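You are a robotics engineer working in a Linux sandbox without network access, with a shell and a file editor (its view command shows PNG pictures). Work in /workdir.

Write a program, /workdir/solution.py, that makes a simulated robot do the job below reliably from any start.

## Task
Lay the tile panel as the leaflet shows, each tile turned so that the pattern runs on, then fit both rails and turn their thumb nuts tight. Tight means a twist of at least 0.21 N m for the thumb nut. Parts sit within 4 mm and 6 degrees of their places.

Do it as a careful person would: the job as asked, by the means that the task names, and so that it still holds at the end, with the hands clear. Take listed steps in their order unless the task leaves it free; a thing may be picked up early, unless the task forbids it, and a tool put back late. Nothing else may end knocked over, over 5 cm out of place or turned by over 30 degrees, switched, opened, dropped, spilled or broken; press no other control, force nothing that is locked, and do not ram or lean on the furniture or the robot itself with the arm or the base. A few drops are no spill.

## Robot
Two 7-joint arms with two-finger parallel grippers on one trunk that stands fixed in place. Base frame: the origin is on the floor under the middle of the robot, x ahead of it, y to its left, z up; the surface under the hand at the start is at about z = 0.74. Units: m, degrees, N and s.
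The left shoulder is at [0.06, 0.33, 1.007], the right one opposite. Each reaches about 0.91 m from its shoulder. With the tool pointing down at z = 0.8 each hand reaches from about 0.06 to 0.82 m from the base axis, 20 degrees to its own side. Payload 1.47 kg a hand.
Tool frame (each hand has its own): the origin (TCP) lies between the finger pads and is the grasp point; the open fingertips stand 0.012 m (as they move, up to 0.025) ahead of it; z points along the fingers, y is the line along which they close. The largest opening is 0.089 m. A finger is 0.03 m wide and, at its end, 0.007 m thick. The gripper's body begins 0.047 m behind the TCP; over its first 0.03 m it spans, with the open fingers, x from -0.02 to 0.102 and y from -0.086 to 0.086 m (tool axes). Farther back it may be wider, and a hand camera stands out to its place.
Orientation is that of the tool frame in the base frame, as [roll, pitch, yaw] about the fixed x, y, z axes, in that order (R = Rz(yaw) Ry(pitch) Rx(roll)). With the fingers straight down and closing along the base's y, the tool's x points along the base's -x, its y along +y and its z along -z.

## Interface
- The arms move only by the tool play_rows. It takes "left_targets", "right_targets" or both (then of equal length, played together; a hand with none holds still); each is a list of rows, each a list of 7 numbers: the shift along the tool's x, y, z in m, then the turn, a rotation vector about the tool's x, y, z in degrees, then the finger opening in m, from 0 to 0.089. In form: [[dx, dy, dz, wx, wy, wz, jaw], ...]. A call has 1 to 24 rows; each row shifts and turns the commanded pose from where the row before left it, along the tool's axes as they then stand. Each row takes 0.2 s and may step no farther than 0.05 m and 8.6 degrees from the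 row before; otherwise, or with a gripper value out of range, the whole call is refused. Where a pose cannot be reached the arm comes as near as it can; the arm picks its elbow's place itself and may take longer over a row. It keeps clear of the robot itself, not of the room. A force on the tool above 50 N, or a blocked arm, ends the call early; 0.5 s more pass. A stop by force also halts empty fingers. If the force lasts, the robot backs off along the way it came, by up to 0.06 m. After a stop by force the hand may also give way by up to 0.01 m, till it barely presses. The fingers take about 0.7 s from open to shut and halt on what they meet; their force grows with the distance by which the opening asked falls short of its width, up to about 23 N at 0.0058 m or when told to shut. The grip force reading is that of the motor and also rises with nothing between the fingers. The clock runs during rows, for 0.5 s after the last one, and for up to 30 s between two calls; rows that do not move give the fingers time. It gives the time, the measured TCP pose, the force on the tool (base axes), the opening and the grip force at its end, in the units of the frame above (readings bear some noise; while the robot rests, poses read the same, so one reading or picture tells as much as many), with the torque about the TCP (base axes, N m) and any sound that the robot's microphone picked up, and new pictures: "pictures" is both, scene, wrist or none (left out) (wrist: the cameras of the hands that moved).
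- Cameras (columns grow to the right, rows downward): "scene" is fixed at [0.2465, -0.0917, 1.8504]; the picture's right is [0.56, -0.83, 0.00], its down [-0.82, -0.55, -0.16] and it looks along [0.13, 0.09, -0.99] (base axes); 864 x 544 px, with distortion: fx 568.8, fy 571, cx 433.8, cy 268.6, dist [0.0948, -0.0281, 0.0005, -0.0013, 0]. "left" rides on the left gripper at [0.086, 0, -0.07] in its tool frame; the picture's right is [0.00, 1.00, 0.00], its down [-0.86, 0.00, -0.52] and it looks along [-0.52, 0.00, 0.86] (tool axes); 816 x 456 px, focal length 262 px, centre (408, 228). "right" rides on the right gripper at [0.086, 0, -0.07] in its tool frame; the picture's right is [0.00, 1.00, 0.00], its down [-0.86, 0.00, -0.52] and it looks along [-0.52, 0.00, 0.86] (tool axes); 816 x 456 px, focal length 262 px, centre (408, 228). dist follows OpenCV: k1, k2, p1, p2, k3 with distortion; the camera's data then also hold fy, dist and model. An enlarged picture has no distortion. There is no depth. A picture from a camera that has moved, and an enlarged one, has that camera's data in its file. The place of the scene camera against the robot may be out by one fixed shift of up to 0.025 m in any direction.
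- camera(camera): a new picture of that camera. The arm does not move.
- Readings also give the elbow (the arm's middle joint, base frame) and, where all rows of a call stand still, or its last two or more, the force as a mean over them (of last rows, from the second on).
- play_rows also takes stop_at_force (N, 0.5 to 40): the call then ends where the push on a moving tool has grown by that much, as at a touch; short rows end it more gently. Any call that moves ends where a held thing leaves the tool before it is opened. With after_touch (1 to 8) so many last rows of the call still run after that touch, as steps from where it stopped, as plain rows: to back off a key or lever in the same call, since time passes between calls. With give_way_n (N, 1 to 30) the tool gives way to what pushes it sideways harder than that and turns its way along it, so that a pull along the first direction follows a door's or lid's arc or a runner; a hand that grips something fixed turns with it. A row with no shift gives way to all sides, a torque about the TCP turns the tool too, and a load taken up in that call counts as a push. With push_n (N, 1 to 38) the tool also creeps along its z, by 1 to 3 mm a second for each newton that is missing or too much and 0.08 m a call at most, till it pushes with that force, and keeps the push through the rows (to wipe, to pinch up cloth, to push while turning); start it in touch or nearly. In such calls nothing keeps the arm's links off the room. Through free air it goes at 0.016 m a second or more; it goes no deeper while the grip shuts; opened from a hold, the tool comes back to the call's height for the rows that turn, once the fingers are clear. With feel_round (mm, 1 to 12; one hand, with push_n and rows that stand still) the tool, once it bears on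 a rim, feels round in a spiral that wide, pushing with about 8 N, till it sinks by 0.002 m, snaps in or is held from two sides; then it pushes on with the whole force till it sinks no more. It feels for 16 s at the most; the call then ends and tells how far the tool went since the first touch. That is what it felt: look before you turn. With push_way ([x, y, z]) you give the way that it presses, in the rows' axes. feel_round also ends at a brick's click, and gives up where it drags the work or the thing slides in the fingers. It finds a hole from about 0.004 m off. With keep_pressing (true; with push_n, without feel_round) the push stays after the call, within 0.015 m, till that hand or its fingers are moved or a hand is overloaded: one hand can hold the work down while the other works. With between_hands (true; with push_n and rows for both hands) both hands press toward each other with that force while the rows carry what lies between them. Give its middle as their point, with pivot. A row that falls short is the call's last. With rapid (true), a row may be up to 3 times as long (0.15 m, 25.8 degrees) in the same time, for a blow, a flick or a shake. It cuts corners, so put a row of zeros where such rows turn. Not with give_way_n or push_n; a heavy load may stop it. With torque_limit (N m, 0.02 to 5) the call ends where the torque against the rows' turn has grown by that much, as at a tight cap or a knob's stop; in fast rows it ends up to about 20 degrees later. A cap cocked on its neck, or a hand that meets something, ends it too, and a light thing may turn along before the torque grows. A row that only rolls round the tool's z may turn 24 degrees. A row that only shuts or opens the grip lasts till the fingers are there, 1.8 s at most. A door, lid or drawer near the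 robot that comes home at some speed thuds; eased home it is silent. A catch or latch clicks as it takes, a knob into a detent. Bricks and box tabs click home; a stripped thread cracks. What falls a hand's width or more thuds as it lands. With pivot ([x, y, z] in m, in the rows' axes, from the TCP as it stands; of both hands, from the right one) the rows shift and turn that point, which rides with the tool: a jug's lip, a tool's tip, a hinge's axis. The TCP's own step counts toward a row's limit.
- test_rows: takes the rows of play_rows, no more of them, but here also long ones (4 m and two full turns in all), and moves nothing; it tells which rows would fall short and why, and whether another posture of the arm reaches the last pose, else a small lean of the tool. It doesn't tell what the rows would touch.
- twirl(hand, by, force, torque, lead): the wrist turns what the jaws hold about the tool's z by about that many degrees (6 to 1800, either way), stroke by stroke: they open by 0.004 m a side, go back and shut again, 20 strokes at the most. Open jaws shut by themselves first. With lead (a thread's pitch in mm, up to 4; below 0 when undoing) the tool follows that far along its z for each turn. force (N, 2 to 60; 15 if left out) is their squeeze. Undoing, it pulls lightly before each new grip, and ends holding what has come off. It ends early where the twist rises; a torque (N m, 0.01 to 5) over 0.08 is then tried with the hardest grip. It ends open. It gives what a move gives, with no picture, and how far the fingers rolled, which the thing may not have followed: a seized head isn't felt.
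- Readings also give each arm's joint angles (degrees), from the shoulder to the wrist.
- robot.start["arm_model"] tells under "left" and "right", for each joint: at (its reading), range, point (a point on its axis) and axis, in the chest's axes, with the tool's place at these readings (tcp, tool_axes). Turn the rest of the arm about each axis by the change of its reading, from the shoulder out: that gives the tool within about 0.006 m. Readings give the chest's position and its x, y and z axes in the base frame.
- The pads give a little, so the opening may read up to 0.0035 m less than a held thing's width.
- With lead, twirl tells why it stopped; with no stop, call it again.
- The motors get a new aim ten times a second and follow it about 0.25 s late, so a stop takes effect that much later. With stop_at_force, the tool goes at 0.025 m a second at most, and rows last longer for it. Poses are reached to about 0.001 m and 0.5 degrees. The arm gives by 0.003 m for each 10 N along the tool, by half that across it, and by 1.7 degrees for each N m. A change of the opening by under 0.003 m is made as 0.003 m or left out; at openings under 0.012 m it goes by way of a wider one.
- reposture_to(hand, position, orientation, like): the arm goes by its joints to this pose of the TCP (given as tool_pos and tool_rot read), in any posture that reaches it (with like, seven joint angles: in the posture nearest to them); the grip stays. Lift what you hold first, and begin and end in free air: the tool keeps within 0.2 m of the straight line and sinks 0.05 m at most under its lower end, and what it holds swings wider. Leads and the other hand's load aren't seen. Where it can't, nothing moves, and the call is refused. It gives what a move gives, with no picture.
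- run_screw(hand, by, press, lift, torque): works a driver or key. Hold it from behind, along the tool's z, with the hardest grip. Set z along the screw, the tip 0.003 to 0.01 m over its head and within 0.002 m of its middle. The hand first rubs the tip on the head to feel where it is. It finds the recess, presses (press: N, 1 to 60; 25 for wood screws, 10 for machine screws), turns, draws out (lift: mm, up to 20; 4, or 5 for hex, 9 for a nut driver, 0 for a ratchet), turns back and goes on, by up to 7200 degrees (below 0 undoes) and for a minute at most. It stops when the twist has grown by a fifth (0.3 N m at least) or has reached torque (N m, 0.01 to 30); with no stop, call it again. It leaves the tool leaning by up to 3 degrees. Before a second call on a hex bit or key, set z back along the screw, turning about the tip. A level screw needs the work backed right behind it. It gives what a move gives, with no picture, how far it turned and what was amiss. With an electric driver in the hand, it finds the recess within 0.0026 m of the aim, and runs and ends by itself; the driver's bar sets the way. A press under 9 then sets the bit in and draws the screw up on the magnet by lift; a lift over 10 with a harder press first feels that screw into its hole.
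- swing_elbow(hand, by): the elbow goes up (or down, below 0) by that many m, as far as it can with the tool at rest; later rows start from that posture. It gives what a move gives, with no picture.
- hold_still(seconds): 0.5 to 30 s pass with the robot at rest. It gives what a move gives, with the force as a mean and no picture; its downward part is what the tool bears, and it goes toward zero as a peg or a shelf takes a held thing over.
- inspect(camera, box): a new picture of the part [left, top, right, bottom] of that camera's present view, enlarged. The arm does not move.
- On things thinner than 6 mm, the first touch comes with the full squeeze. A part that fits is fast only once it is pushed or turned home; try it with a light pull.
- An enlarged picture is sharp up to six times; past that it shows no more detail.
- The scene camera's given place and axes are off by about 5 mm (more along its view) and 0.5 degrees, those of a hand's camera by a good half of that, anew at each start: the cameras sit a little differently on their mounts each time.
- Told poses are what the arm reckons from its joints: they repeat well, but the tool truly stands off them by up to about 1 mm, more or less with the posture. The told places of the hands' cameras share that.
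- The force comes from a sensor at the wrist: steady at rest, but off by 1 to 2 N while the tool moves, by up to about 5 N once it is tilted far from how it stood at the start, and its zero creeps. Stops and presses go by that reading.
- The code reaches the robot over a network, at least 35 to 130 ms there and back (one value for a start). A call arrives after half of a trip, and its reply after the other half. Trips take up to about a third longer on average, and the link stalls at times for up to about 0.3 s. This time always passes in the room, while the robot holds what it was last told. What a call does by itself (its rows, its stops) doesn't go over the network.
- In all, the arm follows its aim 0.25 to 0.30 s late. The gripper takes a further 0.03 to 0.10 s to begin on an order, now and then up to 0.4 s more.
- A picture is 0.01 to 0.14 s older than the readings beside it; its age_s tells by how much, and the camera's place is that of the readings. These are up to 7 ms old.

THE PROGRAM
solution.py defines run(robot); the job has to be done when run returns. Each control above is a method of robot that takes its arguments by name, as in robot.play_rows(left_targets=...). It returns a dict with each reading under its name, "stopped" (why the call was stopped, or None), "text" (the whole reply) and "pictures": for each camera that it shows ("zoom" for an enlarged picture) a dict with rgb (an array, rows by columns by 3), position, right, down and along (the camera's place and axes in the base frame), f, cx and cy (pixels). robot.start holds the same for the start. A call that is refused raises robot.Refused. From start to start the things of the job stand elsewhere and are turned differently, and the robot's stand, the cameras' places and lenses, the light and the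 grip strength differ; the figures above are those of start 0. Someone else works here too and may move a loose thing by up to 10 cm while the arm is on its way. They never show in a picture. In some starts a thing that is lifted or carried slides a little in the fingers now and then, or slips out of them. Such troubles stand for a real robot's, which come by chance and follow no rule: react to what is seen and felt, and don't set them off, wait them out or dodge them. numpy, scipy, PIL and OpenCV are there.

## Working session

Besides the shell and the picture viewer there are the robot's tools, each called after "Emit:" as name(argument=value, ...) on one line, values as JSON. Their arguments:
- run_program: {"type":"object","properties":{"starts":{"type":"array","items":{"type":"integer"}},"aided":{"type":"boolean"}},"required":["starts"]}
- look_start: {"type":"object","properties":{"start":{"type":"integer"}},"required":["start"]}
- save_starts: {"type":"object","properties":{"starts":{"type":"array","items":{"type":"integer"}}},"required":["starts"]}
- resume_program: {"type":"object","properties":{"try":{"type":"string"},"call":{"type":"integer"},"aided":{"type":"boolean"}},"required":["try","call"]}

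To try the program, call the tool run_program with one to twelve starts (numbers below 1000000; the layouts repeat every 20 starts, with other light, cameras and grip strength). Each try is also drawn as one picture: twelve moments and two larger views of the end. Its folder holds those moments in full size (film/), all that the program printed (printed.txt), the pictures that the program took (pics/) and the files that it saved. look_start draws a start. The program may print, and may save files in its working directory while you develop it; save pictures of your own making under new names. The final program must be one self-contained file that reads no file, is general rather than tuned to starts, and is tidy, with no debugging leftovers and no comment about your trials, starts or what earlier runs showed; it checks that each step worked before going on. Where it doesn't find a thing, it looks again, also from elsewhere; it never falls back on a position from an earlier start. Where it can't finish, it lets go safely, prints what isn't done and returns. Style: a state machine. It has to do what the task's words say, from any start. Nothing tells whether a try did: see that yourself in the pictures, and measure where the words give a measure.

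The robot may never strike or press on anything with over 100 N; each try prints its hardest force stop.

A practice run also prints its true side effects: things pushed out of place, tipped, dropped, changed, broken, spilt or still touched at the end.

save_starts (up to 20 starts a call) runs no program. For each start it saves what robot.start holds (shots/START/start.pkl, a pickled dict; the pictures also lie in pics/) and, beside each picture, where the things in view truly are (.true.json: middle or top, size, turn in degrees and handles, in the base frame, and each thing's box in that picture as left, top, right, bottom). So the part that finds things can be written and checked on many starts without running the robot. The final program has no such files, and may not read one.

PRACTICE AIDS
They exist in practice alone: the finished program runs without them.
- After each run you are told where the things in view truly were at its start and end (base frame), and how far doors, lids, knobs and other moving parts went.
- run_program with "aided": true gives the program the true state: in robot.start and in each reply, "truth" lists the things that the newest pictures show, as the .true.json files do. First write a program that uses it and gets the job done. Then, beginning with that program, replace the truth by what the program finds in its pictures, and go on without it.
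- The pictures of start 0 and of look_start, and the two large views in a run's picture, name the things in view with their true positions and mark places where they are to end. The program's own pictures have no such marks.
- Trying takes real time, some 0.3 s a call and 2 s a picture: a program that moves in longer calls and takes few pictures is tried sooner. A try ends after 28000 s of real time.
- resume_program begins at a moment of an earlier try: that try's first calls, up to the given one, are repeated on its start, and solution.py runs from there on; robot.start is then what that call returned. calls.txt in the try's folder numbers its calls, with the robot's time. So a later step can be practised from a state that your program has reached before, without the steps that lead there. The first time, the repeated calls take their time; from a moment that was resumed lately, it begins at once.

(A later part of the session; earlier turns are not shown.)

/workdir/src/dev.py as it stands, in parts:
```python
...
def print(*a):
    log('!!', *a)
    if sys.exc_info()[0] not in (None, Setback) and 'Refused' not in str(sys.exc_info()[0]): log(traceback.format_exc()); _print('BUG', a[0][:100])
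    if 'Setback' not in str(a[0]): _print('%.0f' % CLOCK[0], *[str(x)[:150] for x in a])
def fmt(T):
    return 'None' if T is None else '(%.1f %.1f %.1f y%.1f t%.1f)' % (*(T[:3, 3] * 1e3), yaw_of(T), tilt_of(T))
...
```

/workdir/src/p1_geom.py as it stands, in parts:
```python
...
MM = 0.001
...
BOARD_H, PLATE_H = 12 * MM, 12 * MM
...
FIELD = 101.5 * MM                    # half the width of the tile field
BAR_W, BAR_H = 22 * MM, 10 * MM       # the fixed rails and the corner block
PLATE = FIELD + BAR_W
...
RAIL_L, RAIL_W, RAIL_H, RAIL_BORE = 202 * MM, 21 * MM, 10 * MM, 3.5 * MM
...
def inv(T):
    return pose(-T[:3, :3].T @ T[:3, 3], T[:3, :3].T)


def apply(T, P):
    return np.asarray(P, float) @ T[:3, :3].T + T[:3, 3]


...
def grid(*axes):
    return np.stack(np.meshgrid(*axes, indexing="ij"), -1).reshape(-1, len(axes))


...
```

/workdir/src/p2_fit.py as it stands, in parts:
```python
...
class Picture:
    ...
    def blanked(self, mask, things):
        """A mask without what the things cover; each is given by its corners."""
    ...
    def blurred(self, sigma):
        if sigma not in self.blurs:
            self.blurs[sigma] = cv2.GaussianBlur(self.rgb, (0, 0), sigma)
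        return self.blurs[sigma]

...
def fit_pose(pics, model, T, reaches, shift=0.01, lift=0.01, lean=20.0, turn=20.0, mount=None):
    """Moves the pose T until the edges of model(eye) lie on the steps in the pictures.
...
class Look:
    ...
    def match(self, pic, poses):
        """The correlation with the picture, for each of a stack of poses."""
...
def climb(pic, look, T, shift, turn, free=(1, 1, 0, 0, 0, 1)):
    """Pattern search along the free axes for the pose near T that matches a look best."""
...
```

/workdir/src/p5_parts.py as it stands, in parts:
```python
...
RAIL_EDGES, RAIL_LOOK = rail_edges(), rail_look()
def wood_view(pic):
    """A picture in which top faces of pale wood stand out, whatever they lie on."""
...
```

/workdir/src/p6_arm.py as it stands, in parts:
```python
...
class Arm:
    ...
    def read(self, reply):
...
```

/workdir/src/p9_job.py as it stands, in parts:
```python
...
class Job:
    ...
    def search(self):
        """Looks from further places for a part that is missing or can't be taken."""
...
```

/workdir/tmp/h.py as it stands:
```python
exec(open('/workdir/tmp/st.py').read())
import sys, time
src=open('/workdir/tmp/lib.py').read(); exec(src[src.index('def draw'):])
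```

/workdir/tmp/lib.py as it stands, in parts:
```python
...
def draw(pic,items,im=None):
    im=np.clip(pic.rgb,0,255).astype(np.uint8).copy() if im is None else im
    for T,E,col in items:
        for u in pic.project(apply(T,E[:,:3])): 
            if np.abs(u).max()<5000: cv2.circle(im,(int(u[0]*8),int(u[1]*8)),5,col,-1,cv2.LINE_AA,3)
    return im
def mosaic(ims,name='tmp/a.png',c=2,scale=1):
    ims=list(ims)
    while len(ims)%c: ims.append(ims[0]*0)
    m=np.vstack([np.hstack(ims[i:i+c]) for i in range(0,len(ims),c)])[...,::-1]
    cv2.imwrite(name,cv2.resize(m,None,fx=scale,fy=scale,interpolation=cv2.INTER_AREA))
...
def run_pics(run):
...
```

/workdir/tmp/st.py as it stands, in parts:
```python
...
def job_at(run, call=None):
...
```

```bash
cd /workdir && cat src/p6_arm.py src/dev.py
```

```text
# ---------------------------------------------------------------- the arms

WIDE_BOX = [130, 0, 686, 310]         # the part of a hand camera's view that is free of fingers
TRAVEL_Z = TABLE_Z + 0.16
WRIST = 0.3                           # from the TCP back to the wrist
TOUCH = 4.0                           # N


class Setback(Exception):
    """A step did not work out; the job lets go safely, looks again and goes on."""


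def path(A, B, spin=None, step=0.04):
    """Poses on the straight way from A to B; spin is the turn about the vertical to take."""
    spin = 0.0 if spin is None else spin
    rest = logr(A[:3, :3].T @ rz(-spin) @ B[:3, :3])
    shift = B[:3, 3] - A[:3, 3]
    n = int(np.ceil(max(np.linalg.norm(shift) / step, 1e-6,
                        (abs(spin) + np.degrees(np.linalg.norm(rest))) / 8)))
    return [pose(A[:3, 3] + t * shift, rz(t * spin) @ A[:3, :3] @ rotv(t * rest))
            for t in np.arange(1, n + 1) / n]


def backed(T, distance):
    """A tool pose drawn back along its fingers."""
    return shifted(T, -distance * T[:3, 2])


def raised(T, z):
    return shifted(T, max(0.0, z - T[2, 3]) * UP)


def view_pose(target, heading, lean, distance, above=15.0):
    """The tool pose that shows target so many degrees above the middle of the picture."""
    R = hand_axes(heading, lean)
    sight = R @ ry(above) @ CAMERA_MOUNT[:3, 2]
    return pose(np.asarray(target) - distance * sight - R @ CAMERA_MOUNT[:3, 3], R)


class Arm:
    """One arm with its gripper and its camera."""

    def __init__(self, robot, side):
        self.robot, self.side, self.sign = robot, side, 1 if side == "left" else -1
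        model = robot.start["arm_model"][side]
        chest = pose(robot.start["chest position"], np.array(robot.start["chest axes"]).T)
        self.zero, self.limits = np.radians(model["at"]), np.radians(model["range"])
        self.points = apply(chest, model["point"])
        self.axes = np.array(model["axis"]) @ chest[:3, :3].T
        self.home = chest @ pose(model["tcp"], np.array(model["tool_axes"]).T)
        self.mount, self.gain, self.frame = CAMERA_MOUNT, 1.0, None
        self.jaw, self.parked = JAW_OPEN, False
        self.read(robot.start)
        self.aim = self.tool

    def read(self, reply):
        turn = Rotation.from_euler("xyz", reply[self.side + "_tool_rot"], degrees=True)
        self.tool = pose(reply[self.side + "_tool_pos"], turn.as_matrix())
        self.joints = np.radians(reply[self.side + "_joint angles"])
        self.force = np.array(reply[self.side + "_wrist_force"])
        self.twist = np.dot(reply[self.side + "_torque"], self.tool[:3, 2])
        self.width = reply[self.side + "_grip_width"]
        self.stopped = reply.get("stopped")

    def forward(self, q):
        """The tool's pose and the Jacobian at the joint angles q (radians)."""
        T, axes, points = np.eye(4), [], []
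        for axis, point, angle in zip(self.axes, self.points, q - self.zero):
            axes.append(T[:3, :3] @ axis)
            points.append(apply(T, point))
            R = rotv(axis * angle)
            T = T @ pose(point - R @ point, R)
        T = T @ self.home
        return T, np.vstack([np.cross(axes, T[:3, 3] - np.array(points)).T, np.array(axes).T])

    def posture(self, T):
        """Joint angles, elbow up, that reach T clear of the other shoulder; or else None."""
        if apart(backed(T, WRIST), pose(self.points[0] * [1, -1, 1])) < 0.165:
            return None
        out = T[:3, 3] - self.points[0]
        q = np.array([np.arctan2(out[1], out[0]) * self.axes[0][2], 0.2, 0, 1.5, 0, 1.3, 0])
        at, J = self.forward(q)
        x = at[:3, :3].T @ T[:3, 0]
        q[6] = np.arctan2(x[1], x[0]) * np.sign(J[3:, 6] @ at[:3, 2])
        for _ in range(40):
            at, J = self.forward(q)
            error = np.r_[T[:3, 3] - at[:3, 3], 0.3 * logr(T[:3, :3] @ at[:3, :3].T), -0.02 * q[2]]
            J = np.vstack([J[:3], 0.3 * J[3:], 0.02 * np.eye(7)[2]])
            step = np.linalg.solve(J.T @ J + 1e-4 * np.eye(7), J.T @ error)
            q += step * min(1, 0.4 / max(1e-9, np.abs(step).max()))
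            q[6] = wrap(q[6], 2 * np.pi)
            q[:6] = np.clip(q[:6], self.limits[:6, 0] + 0.06, self.limits[:6, 1] - 0.06)
            if np.abs(step).max() < 2e-3:
                break
        inside = self.limits[6, 0] + 0.15 < q[6] < self.limits[6, 1] - 0.15
        return q if inside and q[3] > 0.4 and np.linalg.norm(error[:6]) < MM else None

    def reaches(self, *poses):
        return all(self.posture(T) is not None for T in poses)

    def spin_to(self, T):
        """The turn about the vertical that leads to T without passing the wrist's end stop."""
        q = self.posture(T)
        if q is None:
            raise Setback(f"the {self.side} arm can't reach that pose")
        by_joints = np.degrees(self.forward(self.joints)[1][5] @ (q - self.joints))
        return by_joints + wrap(yaw_of(T @ inv(self.aim)) - by_joints)

    def rows(self, poses):
        steps = [inv(A) @ B for A, B in zip([self.aim] + poses, poses)]
        return {self.side + "_targets": [
            [*map(float, D[:3, 3]), *map(float, np.degrees(logr(D[:3, :3]))), self.jaw]
            for D in steps]}

    def could_play(self, poses):
        """Asks the robot whether the arm, as it now stands, would follow the poses."""
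        some = [poses[i] for i in np.unique(np.linspace(0, len(poses) - 1, 24).astype(int))]
        return "fall short" not in self.robot.test_rows(**self.rows(some))["text"]

    def play(self, poses, **options):
        """Plays the poses as rows; tells whether they ran to their end."""
        self.parked = False
        for first in range(0, len(poses), 24):
            part = [self.aim] + poses[first:first + 24]
            self.read(self.robot.play_rows(**self.rows(part[1:]), **options))
            self.aim = part[-1]
            if self.stopped or "push_n" in options:
                self.aim = pose(self.tool[:3, 3], part[0][:3, :3])
                if turn_between(self.aim, self.tool) > 1.5:
                    self.aim = self.tool
            if self.stopped:
                return False
        return True

    def arrived(self):
        off, turned = self.tool[:3, 3] - self.aim[:3, 3], turn_between(self.tool, self.aim)
        if np.linalg.norm(off) > 1.2 * MM or turned > 0.6:
            self.aim = self.tool
        if self.stopped or np.linalg.norm(off) > 6 * MM or turned > 4:
            raise Setback(f"the {self.side} arm did not arrive: {self.stopped or 'it fell short'}")

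    def move(self, *targets, jaw=None, spin=None, step=0.04):
        """Goes through free air by way of the targets, and comes to rest."""
        self.jaw = self.jaw if jaw is None else float(jaw)
        poses = [self.aim]
        for T in targets:
            poses += path(poses[-1], T, spin, step) + [T]
        self.play(poses[1:])
        self.arrived()

    def rise(self, z, step=0.04):
        """Lifts the tool to z; an arm that is folded too far for that also goes outward."""
        away = unit((self.tool[:3, 3] - self.points[0]) * [1, 1, 0])
        for out in (0, 0.04, 0.04):
            if self.tool[2, 3] < z - 8 * MM:
                T = shifted(raised(self.aim, z), out * away)
                self.play(path(self.aim, T, step=step) + [T])
                self.aim = self.tool

    def feel(self, T, force=TOUCH, step=4 * MM):
        """Goes slowly toward T; tells whether something stopped the hand on the way."""
        return not self.play(path(self.aim, T, step=step), stop_at_force=force)

    def grip(self, jaw):
        self.jaw = float(jaw)
        self.play([self.aim, self.aim])

    def twirl(self, turns):
        """Turns a nut on, or off if turns is negative, till it is tight or has come off."""
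        way = float(np.sign(turns))
        options = dict(lead=way * NUT_LEAD / MM, **(dict(torque=NUT_AIM) if way > 0 else {}))
        for _ in range(6):
            reply = self.robot.twirl(hand=self.side, by=360 * way * min(way * turns, 3), **options)
            self.read(reply)
            turns -= way * abs(reply["fingers rolled"]) / 360
            if self.stopped or way * turns < 0.25:
                break
        self.aim, self.jaw = self.tool, 0 if self.width < NUT_FLATS + 3 * MM else self.width

    def holds(self, width):
        return self.jaw == 0 and width - 5 * MM < self.width < width + 3 * MM

    def travel(self, T, jaw=None):
        """Goes to T by way of a height that clears everything on the table."""
        high = raised(T, TRAVEL_Z)
        q = self.posture(high)
        if q is None:
            raise Setback(f"the {self.side} arm can't reach that pose")
        self.rise(TRAVEL_Z)
        self.read(self.robot.reposture_to(
            hand=self.side, position=high[:3, 3].tolist(), like=np.degrees(q).tolist(),
            orientation=Rotation.from_matrix(T[:3, :3]).as_euler("xyz", degrees=True).tolist()))
        self.aim = high
        self.move(T, jaw=jaw)

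    def park(self):
        if not self.parked:
            self.travel(pose([0.3, 0.55 * self.sign, TABLE_Z + 0.3], hand_axes(0)), JAW_OPEN)
            self.parked = True

    def picture(self, box=None):
        if box is None:
            shot = self.robot.camera(camera=self.side)["pictures"][self.side]
        else:
            shot = self.robot.inspect(camera=self.side, box=box)["pictures"]["zoom"]
        return Picture(shot, self.tool, self.mount, self.width, self.gain)

    def close_up(self, points, margin):
        """An enlarged picture of the points, with a margin (metres) round them."""
        view = self.robot.start["pictures"][self.side]
        size = np.array(np.shape(view["rgb"])[1::-1])
        seen = apply(inv(self.tool @ self.mount), np.atleast_2d(points))
        uv = view["f"] * seen[:, :2] / seen[:, 2:] + [view["cx"], view["cy"]]
        spare = view["f"] * margin / seen[:, 2:]
        low, high = (uv - spare).min(0), (uv + spare).max(0)
        half = size * np.clip(((high - low) / size).max(), 1 / 6, 1) / 2
        middle = np.clip((low + high) / 2, half, size - half)
        return self.picture([int(v) for v in np.r_[middle - half, middle + half]])


# ================================================================ development hooks
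import sys, pickle, time, traceback, functools
np.set_printoptions(precision=1, suppress=True, linewidth=170)
LOG = open('log.txt', 'w')
_print = print
CLOCK = [0.0]
def log(*a):
    LOG.write('%6.1f ' % CLOCK[0] + ' '.join(str(x) for x in a) + '\n'); LOG.flush()
def print(*a):
    log('!!', *a)
    if sys.exc_info()[0] not in (None, Setback) and 'Refused' not in str(sys.exc_info()[0]): log(traceback.format_exc()); _print('BUG', a[0][:100])
    if 'Setback' not in str(a[0]): _print('%.0f' % CLOCK[0], *[str(x)[:150] for x in a])
def fmt(T):
    return 'None' if T is None else '(%.1f %.1f %.1f y%.1f t%.1f)' % (*(T[:3, 3] * 1e3), yaw_of(T), tilt_of(T))
def fmt6(D):
    return '(%.2f %.2f %.2f | %.2f %.2f %.2f)' % (*(D[:3, 3] * 1e3), *np.degrees(logr(D[:3, :3])))
TRUTH = [None]; META = []
class Spy:
    def __init__(s, robot): s.r = robot; s.n = 0
    def __getattr__(s, name):
        v = getattr(s.r, name)
        if name in ('start', 'Refused') or not callable(v): return v
        def call(**k):
            s.n += 1
            r = v(**k)
            CLOCK[0] = r.get('time', CLOCK[0])
            if r.get('truth'): TRUTH[0] = r['truth']
            if r.get('stopped') and 'as much as was asked' not in r['stopped']: log('   #%d stopped:' % s.n, r['stopped'][:160])
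            t = r.get('text', '')
            for line in t.split('\n'):
                if any(w in line.lower() for w in ('sound', 'heard', 'thud', 'click', 'crack')) and not line.lower().strip().endswith('none'): log('   #%d SOUND' % s.n, line[:200])
            if name in ('twirl',) or 'push_n' in k: log('   #%d' % s.n, name, {a: b for a, b in k.items() if 'targets' not in a}, ' / '.join(l for l in t.split('\n') if not l.startswith(('time', 'stopped', 'chest', 'left_', 'right_')))[:300], [r.get(a + '_tool_pos') for a in ('left', 'right') if k.get('hand') == a or a + '_targets' in k])
            return r
        return call
def _state(name):
    f = getattr(Job, name)
    @functools.wraps(f)
    def g(self, *a):
        if name != 'choose': log('#%d' % self.robot.n, name, self.arm.side)
        r = f(self, *a)
        h = HOOKS.get(name)
        if h: h(self, *a)
        return r
    setattr(Job, name, g)
def truth_near(T, h=0.016):
    c = [t for t in TRUTH[0] or [] if 'centre' in t]
    if not c: return ''
    m = apply(T, [0, 0, -h / 2])
    t = min(c, key=lambda t: np.linalg.norm(np.array(t['centre']) - m))
    return 'truth-est %s' % np.round((np.array(t['centre']) - m) * 1e3, 1)
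def h_cal(j):
    for a in j.arms:
        if a.frame is not None: log('  frame', a.side, fmt(a.frame), 'mount', fmt6(pose(a.mount[:3, 3] - CAMERA_MOUNT[:3, 3], a.mount[:3, :3] @ CAMERA_MOUNT[:3, :3].T)), a.gain)
    log('  leaflet', fmt(j.bench.leaflet))
def h_survey(j):
    log('  loose', ' '.join('%s%s' % (p.kind[:3], tuple(int(v) for v in p.pose[:2, 3] * 1e3)) for p in j.bench.loose))
def h_choose(j):
    p = j.plan
    if p: log('plan', p.arm.side, p.part.kind, fmt(p.part.pose), '->', p.place.name if p.place else ('drag ' if p.dragged else 'aside ') + fmt(p.goal), 'grip', fmt(p.grip @ pose(R=FLIP)), 'open %.0f cost %.1f' % (p.opening * 1e3, p.cost), 'gap', p.gap)
def h_approach(j):
    log('  seen', fmt(j.plan.part.pose), truth_near(j.plan.part.pose, SIZES[j.plan.part.kind][2]), 'open %.0f' % (j.plan.opening * 1e3)); j.g0 = j.plan.grip
def h_grip(j):
    log('  in hand', fmt6(inv(j.plan.grip) @ j.g0 if 0 else pose(inv(j.plan.grip)[:3, 3] - inv(j.g0)[:3, 3], inv(j.plan.grip)[:3, :3] @ j.g0[:3, :3])), 'w %.1f' % (j.arm.width * 1e3), truth_near(j.arm.tool @ inv(j.plan.grip), SIZES[j.plan.part.kind][2]))
def h_inspect(j, arm):
    log('  panel', ' '.join(('%d:%.1f,%.1f,%.1f' % (i, *((p.seen - p.pose)[:2, 3] * 1e3), wrap(yaw_of(p.seen) - yaw_of(p.pose), 180)) if p.seen is not None else '%d:None' % i) for i, p in enumerate(j.bench.places) if p.tries and (not p.done or i == 15 or i % 4 == 3 and not j.bench.places[i + 1].tries or p.kind == 'rail' or j.bench.places[15].tries and not j.bench.places[15].done)), 'loose', len(j.bench.loose))
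HOOKS = dict(calibrate=h_cal, survey=h_survey, search=h_survey, choose=h_choose, approach=h_approach, measure_grip=h_grip, inspect=h_inspect)
for _n in [n for n, f in vars(Job).items() if callable(f) and not n.startswith('_') and n not in ('run', 'use', 'view', 'look_again', 'look_at', 'let_go', 'next_place', 'plan_for', 'succeed', 'lower_over_stud', 'press_on') and not isinstance(f, staticmethod)]: _state(_n)
_feel = Arm.feel
def feel(self, T, *a, **k):
    r = _feel(self, T, *a, **k)
    log('   feel', 'HIT' if r else 'ok', 'off', (self.tool[:3, 3] - T[:3, 3]) * 1e3, 'F', self.force)
    return r
Arm.feel = feel
_tw = Job.nut_twist
def nut_twist(self):
    arm = self.arm; _play = arm.play; seen = []
    def play(*a, **k):
        r = _play(*a, **k); seen.append(round(float(arm.twist), 2)); return r
    arm.play = play
    t = _tw(self)
    log('   twist', t, seen)
    if EXTRA and self.next_place() is self.bench.places[19]:
        seen.clear()
        for k in range(40): arm.play([arm.aim @ pose(R=rz(2))])
        log('   extra', seen)
    del arm.play
    return t
Job.nut_twist = nut_twist
EXTRA = False
_picture = Arm.picture
def picture(self, box=None):
    p = _picture(self, box)
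    META.append(dict(n=self.robot.n, tool=p.tool, mount=p.mount, jaw=p.jaw, gain=self.gain, frame=self.frame, side=self.side, truth=TRUTH[0], f=p.f, c=p.centre))
    pickle.dump(META, open('meta.pkl', 'wb'))
    return p
Arm.picture = picture
RESUME = None
DROP = {}
UNDO = 0
RNG = [None]; DROPPED = {}
_carry = Job.carry
@functools.wraps(_carry)
def carry(self):
    plan, arm = self.plan, self.arm
    kind = 'tile' if plan.part.kind in COLOURS else plan.part.kind
    key = self.next_place().name
    if RNG[0].random() < DROP.get(kind, 0) and DROPPED.get(key, 0) < 2 and len(plan.way) > 3:
        DROPPED[key] = DROPPED.get(key, 0) + 1
        k = max(2, int(len(plan.way) * RNG[0].uniform(0.3, 1.0)))
        arm.move(plan.way[0], step=0.012); arm.play(plan.way[1:k])
        log('DROP', plan.part.kind, 'at', fmt(inv(arm.frame) @ arm.tool @ inv(plan.grip)))
        arm.jaw = arm.width + 0.006; arm.play((plan.way[k:] + plan.way[-1:] * 2)[:2]); arm.jaw = 0
        arm.play([shifted(arm.aim, 0.01 * UP)], ) if 0 else None
        arm.jaw = arm.width; self.held = None
        raise Setback('forced drop')
    return _carry(self)
Job.carry = carry
_check = Job.check_nut
@functools.wraps(_check)
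def check_nut(self):
    global NUT_TIGHT
    place = self.next_place()
    if place.tries == 1 and place.pushes == 0 and RNG[0].random() < UNDO:
        log('FORCED UNDO'); place.pushes = 2; keep, NUT_TIGHT = NUT_TIGHT, 9
        try: return _check(self)
        finally: NUT_TIGHT = keep
    return _check(self)
Job.check_nut = check_nut
MAXSET = 12
_rec = Job.recover
def recover(self):
    if self.setbacks > MAXSET: return None
    return _rec(self)
Job.recover = recover
_choose = Job.choose
def choose(self):
    b = self.bench
    STATES[self.robot.n] = pickle.dumps(dict(arms=[(a.frame, a.mount, a.gain, a.jaw, a.parked, a.aim) for a in self.arms], arm=self.arms.index(self.arm), places=[vars(p) for p in b.places], loose=[vars(p) for p in b.loose], leaflet=b.leaflet, start=START[0]))
    pickle.dump(STATES, open('states.pkl', 'wb'))
    return _choose(self)
Job.choose = choose
STATES = {}; START = [None]
def make_job(robot):
    spy = Spy(robot); RNG[0] = np.random.default_rng(int(np.asarray(robot.start['pictures']['scene']['rgb']).sum()) if robot.start.get('pictures', {}).get('scene') else 1)
    if RESUME:
        s = pickle.loads(pickle.load(open('/workdir/runs/%s/states.pkl' % RESUME[0], 'rb'))[RESUME[1]])
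        spy.start = {**s['start'], **{k: v for k, v in robot.start.items() if k != 'pictures' and v is not None}}
        spy.n = RESUME[1]
    START[0] = {k: spy.start[k] for k in spy.start if k not in ('pictures', 'truth', 'text')}
    START[0]['pictures'] = {k: dict(f=v['f'], cx=v['cx'], cy=v['cy'], rgb=np.zeros((456, 816, 0))) for k, v in spy.start['pictures'].items()}
    j = Job(spy)
    if RESUME:
        for a, v in zip(j.arms, s['arms']): a.frame, a.mount, a.gain, a.jaw, a.parked, a.aim = v
        j.arm = j.arms[s['arm']]; j.bench.leaflet = s['leaflet']
        for p, v in zip(j.bench.places, s['places']): vars(p).update({k: x for k, x in v.items() if k in ('seen', 'done', 'tries', 'pushes')})
        j.bench.loose = [Part(**v) for v in s['loose']]
        j.calibrate = j.choose
    return j
def run(robot):
    t0 = time.time()
    try:
        j = make_job(robot); j.run()
    except Exception:
        print(traceback.format_exc()[-140:]); log(traceback.format_exc())
    log('real %.0f cpu %.0f' % (time.time() - t0, time.process_time()))
```

```bash
cd /workdir && cat src/p3_tile.py src/p4_frame.py; cat tmp/st.py; cat ev.sh sm.sh lg.sh; cat tmp/ed.py
```

```text
# ---------------------------------------------------------------- tiles
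# A tile's +x side (blue) or +x+y corner (red, orange) belongs toward the panel's rim.

STRIPE = (11.35 * MM, 19.1 * MM)
DOT_AT, DOT_R = -8.65 * MM, 9.65 * MM
WEDGES = ((1.95 * MM, 24.95 * MM), (-14.2 * MM, 9.9 * MM))     # apex x, half of the base
SUN_R, HALO_R, VALLEY_R, RAY_R = 18.8 * MM, 23.9 * MM, 34.2 * MM, 51.2 * MM
PAINT = {"red": (185, 72, 58), "blue": (92, 168, 208), "orange": (228, 142, 52),
         "white": (240, 230, 208), "dark": (80, 78, 76), "wood": (240, 196, 122),
         "plate": (168, 153, 128), "board": (132, 96, 72)}


def star():
    a = np.radians(np.arange(0, 91, 15))
    r = np.where(np.arange(7) % 2, RAY_R, VALLEY_R)
    return np.c_[r * np.cos(a), r * np.sin(a)] - TILE / 2


def tile_edges(colour):
    def tone(inner, outer):
        return unit(np.subtract(PAINT[inner], PAINT[outer]).astype(float))

    h, step = TILE / 2, 2.2 * MM
    white, paint = tone("white", colour), tone(colour, "white")
    if colour == "red":
        parts = [chain([(s, -h), (s, s), (-h, s)], t, step)
                 for s, t in zip(STRIPE, (paint, white))]
        parts.append(arc((DOT_AT, DOT_AT), DOT_R, white, 32))
    elif colour == "blue":
        parts = [edge((s, -h), (s, h), t, step) for s, t in zip(STRIPE, (paint, white))]
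        parts += [chain([(-h, -base), (apex, 0), (-h, base)], t, step)
                  for (apex, base), t in zip(WEDGES, (white, tone("dark", "white")))]
    else:
        parts = [chain(star(), paint, step), arc((-h, -h), HALO_R, white, 16, 4, 86),
                 arc((-h, -h), SUN_R, tone("dark", "white"), 14, 4, 86)]
    edges = np.vstack(parts)
    return edges[np.abs(edges[:, :2]).max(1) < h - 1.5 * MM]


def tile_face(colour, x, y):
    """The colours at points of a tile's top face."""
    face = np.tile(np.float32(PAINT[colour]), (len(x), 1))
    if colour == "red":
        rim = np.maximum(x, y)
        face[(rim > STRIPE[0]) & (rim < STRIPE[1])] = PAINT["white"]
        face[np.hypot(x - DOT_AT, y - DOT_AT) < DOT_R] = PAINT["white"]
    elif colour == "blue":
        face[(x > STRIPE[0]) & (x < STRIPE[1])] = PAINT["white"]
        for (apex, base), paint in zip(WEDGES, ("white", "dark")):
            face[np.abs(y) < (apex - x) * base / (apex + TILE / 2)] = PAINT[paint]
    else:
        r = np.hypot(x + TILE / 2, y + TILE / 2)
        a = np.degrees(np.arctan2(y + TILE / 2, x + TILE / 2))
        rim = 1 / np.interp(a, np.arange(0, 91, 15), 1 / np.hypot(*(star() + TILE / 2).T))
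        face[(r > rim) | (r < HALO_R)] = PAINT["white"]
        face[r < SUN_R] = PAINT["dark"]
    return face


def tile_outline(colour):
    """The stretches of a tile's border at which its main paint meets whatever lies beyond."""
    h, paint = TILE / 2, "white" if colour == "orange" else colour
    edges = chain([(h, -h), (h, h), (-h, h), (-h, -h), (h, -h)],
                  unit(np.subtract(PAINT[paint], PAINT["plate" if colour == "red" else "dark"])),
                  2.2 * MM)
    inside = tile_face(colour, *(0.94 * edges[:, :2]).T)
    return edges[np.all(inside == PAINT[paint], 1)]


def tile_look(colour, n):
    """An n x n grid of points on a tile's top face and the colours round them."""
    x, y = grid(*[(np.arange(8 * n) + 0.5 - 4 * n) * (TILE - 3 * MM) / (8 * n)] * 2).T
    points, colours = (values.reshape(n, 8, n, 8, 3).mean((1, 3)).reshape(-1, 3)
                       for values in (np.c_[x, y, 0 * x], tile_face(colour, x, y)))
    return Look(points, colours, 0.3 * TILE / n, shaded=True)


TILE_EDGES = {c: tile_edges(c) for c in COLOURS}
TILE_OUTLINED = {c: np.vstack([TILE_EDGES[c], tile_outline(c)]) for c in COLOURS}
TILE_LOOKS = {c: tile_look(c, 14) for c in COLOURS}
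TILE_GLANCES = {c: tile_look(c, 8) for c in COLOURS}
LEANING = np.degrees([logr(rz(bearing) @ ry(38) @ rz(turn))
                      for bearing, turn in grid(np.arange(0, 360, 45), np.arange(0, 360, 18))])


def fit_tile(pic, colour, T, level=False):
    """Refines a tile's pose, which keeps its height and tilt if level; None if it isn't there."""
    look = TILE_LOOKS[colour]
    T, match = climb(pic, look, T, 2 * MM, 6, (1, 1, 0, 0, 0, 1) if level else (1,) * 6)
    if match < 0.5:
        return None
    T, agree, _ = fit_pose([pic], lambda eye: TILE_EDGES[colour], T,
                           np.array([2.5, 1.5, 1, 0.7]) * MM,
                           **(LEVEL if level else dict(lift=0.02)))
    return T if agree > (0.88 if level else 0.75) and look.match(pic, T[None])[0] > 0.65 else None


def settle_tilt(pic, frame, colour, T):
    """A small face looks much the same tilted to either side of the line of sight.

    Of the two poses, this gives the one that suits the tile's outline and its support better.
    """
    sight = unit(T[:3, 3] - pic.camera[:3, 3])
    mirrored = pose(T[:3, 3], (np.eye(3) - 2 * np.outer(sight, sight)) @ T[:3, :3] * [1, 1, -1])
    results = []
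    for U in (T, mirrored):
        U, agree, _ = fit_pose([pic], lambda eye: TILE_OUTLINED[colour], U,
                               np.array([2.5, 2, 1.5, 1, 0.7]) * MM, lift=0.02)
        sunk = max(support(frame, p) - p[2] for p in corners_of(colour, U))
        results.append((agree - 10 * max(0, sunk - 3 * MM), U))
    return max(results, key=lambda result: result[0])[1]


def paint_masks(pic):
    r, g, b = np.moveaxis(pic.rgb + 4, -1, 0)
    return {"red": (r > 1.65 * g) & (b > 0.6 * g) & (r > 40),
            "blue": (b > 1.2 * r) & (g > 1.1 * r) & (b > 40),
            "orange": ((r > 1.4 * g) & (b < 0.6 * g) & (r > 50))
            | ((r > 240) & (r > 1.15 * g) & (b < 0.64 * g))}


def find_tiles(pic, frame, colours, guesses, others):
    """The tiles of those colours whose top face the picture shows, as (colour, pose).

    Flat tiles are sought first, then the guesses are tried.  Paint that is left over, outside
    the corners of the other things, is searched for tiles that lean steeply.
    """
    found, z = [], frame[2, 3] - PLATE_H + TILE_H
    window = int(0.04 * pic.f / (pic.camera[2, 3] - z))

    def hunt(colour, mask, turns, most):
        mask = cv2.blur(np.float32(mask), (window, window)) > 0.16
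        for T in search(pic, TILE_GLANCES[colour], mask, z, 4 * MM, turns, 0.45, most):
            add(colour, T)

    def add(colour, T):
        if any(np.linalg.norm(pic.project(T[:3, 3]) - pic.project(U[:3, 3])) < 0.5 * window
               and c == colour for c, U in found):
            return
        T = fit_tile(pic, colour, T)
        if T is None:
            return
        level = lying_flat(colour, T)
        if level is None:
            T = settle_tilt(pic, frame, colour, T)
            level = lying_flat(colour, T)
        T = T if level is None else level
        if abs(T[2, 3] - z) < 0.06 and tilt_of(T) < 70 and all(
                np.linalg.norm(T[:3, 3] - U[:3, 3]) > 0.014 for _, U in found):
            found.append((colour, T))

    def lying_flat(colour, T):
        level = resting(pic, T, frame, TILE_H) if tilt_of(T) < 12 else None
        return None if level is None else fit_tile(pic, colour, level, level=True)

    masks = {colour: mask for colour, mask in paint_masks(pic).items() if colour in colours}
    for colour, mask in masks.items():
        hunt(colour, mask, grid([0], [0], np.arange(0, 360, 15)), 24)
    for guess in guesses:
        add(*guess)
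    for colour, mask in masks.items():
        hunt(colour, pic.blanked(mask, others + [corners_of(*tile) for tile in found]), LEANING, 4)
    return found


# ---------------------------------------------------------------- the frame

WOOD_TONE, PLATE_TONE = unit(np.array([1, 0.7, 0.1])), unit(np.array([0.4, 0.6, 0.6]))


def frame_look():
    points = grid(*[np.array([-138, -112.5, -88, -55, -20, 20, 55, 88, 112.5, 138]) * MM] * 2, [0])
    far, near = points[:, :2].max(1), points[:, :2].min(1)
    colours = np.tile(np.float32(PAINT["plate"]), (len(points), 1))
    wood = (far > FIELD) | (far < -FIELD)
    colours[wood], points[wood, 2] = PAINT["wood"], BAR_H
    board = np.maximum(far, -near) > PLATE
    colours[board], points[board, 2] = PAINT["board"], 0
    keep = ~board | (np.abs(points[:, :2]).min(1) < 0.07)
    return Look(points[keep], colours[keep], 4 * MM)


def frame_edges():
    """The outer edges of the fixed bars, their inner edges and the plate's two open edges."""
    o, f, h, step = PLATE - 0.1 * MM, FIELD + 0.15 * MM, BAR_H, 4 * MM
    return (np.vstack([edge((o, -0.07, h), (o, 0.07, h), WOOD_TONE, step),
                       edge((0.07, o, h), (-0.07, o, h), WOOD_TONE, step)]),
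            np.vstack([edge((f, 0.09, h), (f, -0.09, h), WOOD_TONE, 2 * step),
                       edge((-0.09, f, h), (0.09, f, h), WOOD_TONE, 2 * step)]),
            np.vstack([edge((-o, 0.07, 0), (-o, -0.07, 0), PLATE_TONE, step),
                       edge((-0.07, -o, 0), (0.07, -o, 0), PLATE_TONE, step)]))


BAR_EDGES, FIELD_EDGES, PLATE_EDGES = frame_edges()
FRAME_EDGES = np.vstack([BAR_EDGES, FIELD_EDGES, PLATE_EDGES])
FRAME_LOOK = frame_look()


def find_frame(pic):
    z = TABLE_Z + BOARD_H + PLATE_H
    tries = variants(pose(), grid(np.arange(0.3, 0.7, 0.01), np.arange(-0.3, 0.3, 0.01), [z]),
                     grid([0], [0], np.arange(-40, 41, 8)))
    T = tries[np.argmax(FRAME_LOOK.match(pic, tries))]
    T, match = climb(pic, FRAME_LOOK, T, 4 * MM, 3)
    T, agree, _ = fit_pose([pic], lambda eye: FRAME_EDGES, T, np.array([8, 5, 3, 2, 1.5]) * MM,
                           lean=1.0)
    return pose(T[:3, 3], rz(yaw_of(T))) if match > 0.7 and agree > 0.6 else None


def white_balance(pic, frame):
    """Gains for red, green and blue that give the bare plate its usual hue."""
    points = apply(frame, grid(*[np.linspace(-0.08, 0.08, 9)] * 2, [0]))
    seen = np.median(pic.sample(pic.project(points[pic.shows(points)])), 0)
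    return np.float32(np.array([1.12, 1, 0.86]) * seen[1] / seen)
import pickle, glob, types
for f in sorted(glob.glob('/workdir/src/p[1-9]*.py')): exec(compile(open(f).read(), f, 'exec'))
np.set_printoptions(precision=1, suppress=True, linewidth=170)
def fmt(T):
    return 'None' if T is None else '(%.1f %.1f %.1f y%.1f t%.1f)' % (*(T[:3, 3] * 1e3), yaw_of(T), tilt_of(T))
def job_at(run, call=None):
    S = pickle.load(open('/workdir/runs/%s/states.pkl' % run, 'rb'))
    s = pickle.loads(S[call if call is not None else max(S)])
    j = Job(types.SimpleNamespace(start=s['start']))
    for a, v in zip(j.arms, s['arms']): a.frame, a.mount, a.gain, a.jaw, a.parked, a.aim = v
    j.arm = j.arms[s['arm']]; j.bench.leaflet = s['leaflet']
    for p, v in zip(j.bench.places, s['places']): vars(p).update({k: x for k, x in v.items() if k in ('seen', 'done', 'tries', 'pushes')})
    j.bench.loose = [Part(**v) for v in s['loose']]
    return j
#!/bin/sh
# events only
grep -E "DROP|!!|aside|drag |search|SOUND|FORCED|twist |Error" /workdir/runs/$1/log.txt | grep -v -E "forced drop|#[0-9]+ set_aside" | sed -e 's/; the commanded pose.*//' -e 's/ grip (.*cost/ c/' -e 's/Setback in //' | cut -c1-${2:-140}
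#!/bin/sh
# summary of a batch
for d in /workdir/runs/$1*; do echo "== $(basename $d) $(tail -1 $d/log.txt)"; grep -E "SOUND|stopped|aside|search|twist |Traceback|Error" $d/log.txt | grep -v -E "!!|it sank|rose to the torque|stand" | cut -c1-${2:-150} | head -${3:-14}; done
#!/bin/sh
# compact log
grep -v -E "#[0-9]+ (grasp|carry|measure_grip|push_tile|check_tile|lay_tile|adjust_tile)|feel ok" /workdir/runs/$1/log.txt | cut -c1-${2:-170}
def sub(p,*pairs):
    p='/workdir/src/'+p; s=open(p).read()
    for a,b in pairs:
        assert s.count(a)==1,(p,s.count(a),a)
        s=s.replace(a,b)
    open(p,'w').write(s)
def between(p,a,b,new):
    p='/workdir/src/'+p; s=open(p).read()
    i=s.index(a); j=s.index(b,i+1) if b else len(s)
    open(p,'w').write(s[:i]+new+s[j:])
```

```bash
cd /workdir && cat > tmp/c11.py <<'E'
exec(open('tmp/h.py').read())
ims=[]
for run in ('021_start44','021_start47'):
    M,get=run_pics(run); m=M[-1]; pic=get(m['n']); F=m['frame']; j=job_at(run)
    arm=j.arms[m['side']=='right']
    bar, whole, corner = [FIELD, PLATE], [-PLATE, PLATE], [-PLATE, -FIELD]
    others = [apply(arm.frame, grid(x, y, [-PLATE_H, BAR_H])) for x, y in ((bar, whole), (whole, bar), (corner, corner))]
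    view=wood_view(pic); z=F[2,3]-PLATE_H+RAIL_H
    mask = pic.blanked(view.blurred(1.5)[..., 1] > 140, others)
    turns = grid([0], [0], np.arange(0, 180, 5))
    print(run, pic.gain)
    for T in search(view, RAIL_LOOK, mask, z, 6 * MM, turns, 0.35):
        s0=RAIL_LOOK.match(view,T[None])[0]
        U,s = climb(view, RAIL_LOOK, T, 4 * MM, 2, (1, 1, 1, 0, 0, 1))
        res=[fit_pose([v], lambda eye: RAIL_EDGES, U, np.array((6,4,2.5,1.5,1)) * MM, lean=(0.5,8.0))[:2] for v in (pic,view)]
        print(fmt(inv(F)@T),'%.2f'%s0,fmt(inv(F)@U),'%.2f'%s,[(fmt(inv(F)@a),round(b,2)) for a,b in res])
    ims+= [draw(pic,[]), draw(view,[])]
mosaic(ims,'tmp/a.png',2,0.9)
E
python tmp/c11.py
```

```text
021_start44 [1. 1. 1.]
(-45.2 79.3 -2.0 y90.1 t0.0) 0.89 (-41.2 79.3 -2.0 y89.1 t0.0) 0.90 [('(-41.7 85.0 11.1 y91.4 t8.4)', 0.56), ('(-41.7 85.3 8.5 y91.4 t7.4)', 0.53)]
(-26.7 -118.6 -2.0 y0.1 t0.0) 0.89 (-22.7 -118.6 2.0 y-0.9 t0.0) 0.91 [('(-20.5 -110.7 15.0 y-0.7 t1.0)', 0.67), ('(-27.4 -118.1 -1.2 y-0.8 t1.4)', 0.59)]
(21.3 -118.5 -2.0 y0.1 t0.0) 0.87 (19.3 -118.5 2.0 y0.1 t0.0) 0.88 [('(17.2 -114.3 7.1 y0.1 t0.9)', 0.63), ('(11.9 -118.7 -2.6 y2.3 t5.6)', 0.65)]
(45.3 -118.5 -2.0 y0.1 t0.0) 0.80 (39.3 -118.5 0.0 y-1.9 t0.0) 0.87 [('(40.8 -114.2 7.6 y0.4 t1.4)', 0.61), ('(34.2 -117.0 1.6 y2.7 t6.5)', 0.6)]
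(-56.7 -118.7 -2.0 y0.1 t0.0) 0.75 (-56.7 -118.7 0.0 y-1.9 t0.0) 0.76 [('(-52.2 -114.9 4.9 y-0.1 t0.5)', 0.57), ('(-53.2 -116.5 2.5 y-1.9 t4.1)', 0.53)]
(-45.3 133.3 -2.0 y90.1 t0.0) 0.73 (-45.2 129.3 -16.0 y88.1 t0.0) 0.88 [('(-42.2 121.8 4.6 y90.4 t3.6)', 0.52), ('(-42.3 125.7 4.6 y91.4 t7.2)', 0.47)]
(-45.1 49.3 -2.0 y90.1 t0.0) 0.70 (-41.1 51.3 2.0 y89.1 t0.0) 0.71 [('(-39.8 51.7 21.9 y89.2 t4.1)', 0.56), ('(-39.7 43.3 19.8 y89.1 t5.6)', 0.5)]
(69.3 -118.4 -2.0 y0.1 t0.0) 0.68 (71.3 -118.4 -2.0 y1.1 t0.0) 0.69 [('(74.8 -115.4 5.2 y-0.9 t1.5)', 0.6), ('(72.0 -116.7 2.3 y3.1 t7.2)', 0.6)]
(-80.7 -118.8 -2.0 y0.1 t0.0) 0.61 (-56.7 -119.3 -2.0 y-1.9 t0.0) 0.76 [('(-52.3 -115.2 4.1 y-0.1 t0.4)', 0.57), ('(-53.4 -116.7 2.0 y-1.9 t4.1)', 0.53)]
(-45.4 157.3 -2.0 y90.1 t0.0) 0.57 (-43.4 151.3 -2.0 y89.1 t0.0) 0.65 [('(-39.1 139.7 23.7 y88.8 t6.1)', 0.48), ('(-40.8 139.6 14.0 y90.5 t2.8)', 0.38)]
(-45.0 7.3 -2.0 y90.1 t0.0) 0.56 (-45.0 7.3 -16.0 y90.1 t0.0) 0.57 [('(-42.5 6.0 -3.8 y88.5 t14.5)', 0.48), ('(-39.6 0.9 21.5 y89.4 t3.4)', 0.53)]
(93.3 -118.4 -2.0 y0.1 t0.0) 0.54 (85.3 -118.4 -2.0 y2.1 t0.0) 0.63 [('(84.8 -113.4 10.1 y-1.1 t1.9)', 0.82), ('(84.5 -113.2 10.4 y2.2 t5.0)', 0.72)]
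(-45.4 181.3 -2.0 y90.1 t0.0) 0.51 (-43.4 181.3 -2.0 y88.1 t0.0) 0.53 [('(-38.9 171.5 25.1 y89.8 t0.6)', 0.47), ('(-38.7 168.7 23.4 y90.4 t6.1)', 0.41)]
(-2.7 -112.6 -2.0 y175.1 t0.0) 0.41 (4.9 -116.7 6.0 y179.1 t0.0) 0.81 [('(-0.2 -113.0 10.0 y179.7 t0.1)', 0.98), ('(-0.2 -113.4 9.8 y179.9 t0.3)', 0.81)]
(-128.7 -112.9 -2.0 y175.1 t0.0) 0.40 (-128.7 -112.9 4.0 y175.1 t0.0) 0.44 [('(-130.5 -115.0 2.6 y179.7 t0.8)', 0.44), ('(-130.5 -114.8 4.6 y176.2 t7.7)', 0.41)]
(129.3 -106.3 -2.0 y100.1 t0.0) 0.38 (121.9 -111.4 0.0 y95.1 t0.0) 0.52 [('(118.3 -112.7 2.7 y92.6 t1.2)', 0.18), ('(122.3 -109.6 0.2 y92.7 t3.7)', 0.21)]
(-45.5 205.3 -2.0 y95.1 t0.0) 0.38 (-43.1 201.3 -10.0 y90.1 t0.0) 0.51 [('(-38.7 190.7 25.0 y89.7 t0.7)', 0.32), ('(-40.1 189.8 15.1 y90.7 t6.1)', 0.39)]
(129.2 -76.3 -2.0 y100.1 t0.0) 0.36 (121.8 -85.4 -8.0 y93.1 t0.0) 0.65 [('(118.8 -86.0 -6.1 y90.1 t0.8)', 0.41), ('(122.1 -85.8 -13.5 y89.4 t1.1)', 0.48)]
021_start47 [1. 1. 1.]
(-23.5 -116.3 -2.0 y-0.1 t0.0) 0.85 (-21.5 -116.3 6.0 y-0.1 t0.0) 0.93 [('(-20.1 -110.4 15.8 y0.5 t0.2)', 0.61), ('(-23.1 -117.5 0.6 y-2.3 t5.8)', 0.58)]
(42.5 -116.4 -2.0 y-0.1 t0.0) 0.84 (40.5 -116.4 2.0 y-1.1 t0.0) 0.87 [('(41.4 -112.6 9.4 y1.1 t1.3)', 0.58), ('(37.3 -116.1 2.1 y2.0 t3.0)', 0.48)]
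(-107.1 87.9 -2.0 y44.9 t0.0) 0.78 (-107.1 87.9 -6.0 y44.9 t0.0) 0.81 [('(-105.7 87.7 -0.4 y44.3 t2.7)', 0.64), ('(-107.0 83.0 4.3 y41.1 t11.0)', 0.54)]
(18.5 -116.4 -2.0 y-0.1 t0.0) 0.78 (20.5 -116.4 4.0 y0.9 t0.0) 0.88 [('(20.6 -110.1 15.4 y0.5 t0.2)', 0.62), ('(17.5 -112.5 10.6 y1.8 t2.7)', 0.55)]
(-65.0 129.8 -2.0 y44.9 t0.0) 0.76 (-65.0 129.8 -2.0 y45.9 t0.0) 0.77 [('(-63.8 118.0 19.9 y45.4 t0.1)', 0.61), ('(-64.1 118.2 19.1 y45.0 t1.2)', 0.52)]
(-47.5 -122.2 -2.0 y-0.1 t0.0) 0.74 (-27.5 -122.3 -8.0 y-0.1 t0.0) 0.89 [('(-25.6 -115.7 3.6 y0.9 t0.9)', 0.6), ('(-26.0 -120.3 -5.8 y-2.0 t5.0)', 0.57)]
(-71.5 -122.2 -2.0 y-0.1 t0.0) 0.66 (-57.5 -122.2 -6.0 y-1.1 t0.0) 0.76 [('(-59.9 -117.9 -0.8 y1.9 t3.2)', 0.51), ('(-58.0 -119.9 -4.7 y-1.0 t2.7)', 0.52)]
(72.5 -116.5 -2.0 y-0.1 t0.0) 0.64 (72.5 -120.5 -6.0 y-1.1 t0.0) 0.67 [('(75.7 -114.3 4.6 y-0.0 t1.5)', 0.55), ('(74.0 -116.1 1.0 y2.8 t4.4)', 0.48)]
(-47.0 147.8 -2.0 y44.9 t0.0) 0.61 (-44.2 150.6 -2.0 y46.9 t0.0) 0.65 [('(-42.5 140.2 18.9 y45.5 t0.2)', 0.51), ('(-43.7 141.5 14.8 y47.6 t4.4)', 0.53)]
(-125.1 69.9 -2.0 y44.9 t0.0) 0.56 (-108.1 86.8 -6.0 y44.9 t0.0) 0.81 [('(-105.6 87.7 -0.3 y44.3 t2.8)', 0.64), ('(-107.1 82.9 4.2 y41.1 t11.0)', 0.53)]
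(-95.5 -122.1 -2.0 y-0.1 t0.0) 0.52 (-57.5 -122.2 -6.0 y-1.1 t0.0) 0.76 [('(-59.9 -117.9 -0.8 y1.9 t3.2)', 0.51), ('(-58.0 -119.9 -4.7 y-1.0 t2.7)', 0.52)]
(-23.0 171.7 -2.0 y44.9 t0.0) 0.52 (-23.0 171.7 -2.0 y45.9 t0.0) 0.52 [('(-17.6 161.6 25.5 y44.8 t1.5)', 0.57), ('(-21.4 164.3 14.9 y48.7 t6.9)', 0.54)]
(96.5 -116.5 -2.0 y4.9 t0.0) 0.48 (104.5 -115.8 -2.0 y3.9 t0.0) 0.56 [('(102.2 -114.4 3.6 y-0.1 t1.7)', 0.54), ('(104.0 -114.4 3.5 y4.6 t7.8)', 0.44)]
(-137.2 51.9 -2.0 y44.9 t0.0) 0.48 (-132.9 56.2 2.0 y45.9 t0.0) 0.53 [('(-131.4 48.7 21.1 y45.1 t0.6)', 0.56), ('(-133.4 52.2 10.5 y40.7 t12.1)', 0.46)]
(-155.2 34.0 -2.0 y44.9 t0.0) 0.43 (-156.6 32.6 2.0 y44.9 t0.0) 0.45 [('(-151.1 28.4 21.6 y44.7 t1.6)', 0.52), ('(-152.9 33.3 8.8 y41.1 t11.1)', 0.39)]
(-4.9 183.7 -2.0 y39.9 t0.0) 0.42 (-9.5 179.8 0.0 y41.9 t0.0) 0.46 [('(-6.3 176.7 19.6 y46.8 t3.0)', 0.34), ('(-7.5 177.5 11.0 y46.2 t6.3)', 0.23)]
(103.0 129.5 -2.0 y9.9 t0.0) 0.38 (73.8 123.0 -12.0 y1.9 t0.0) 0.63 [('(77.0 119.4 -5.9 y1.4 t3.8)', 0.6), ('(75.9 122.6 -13.7 y-0.4 t1.0)', 0.6)]
```

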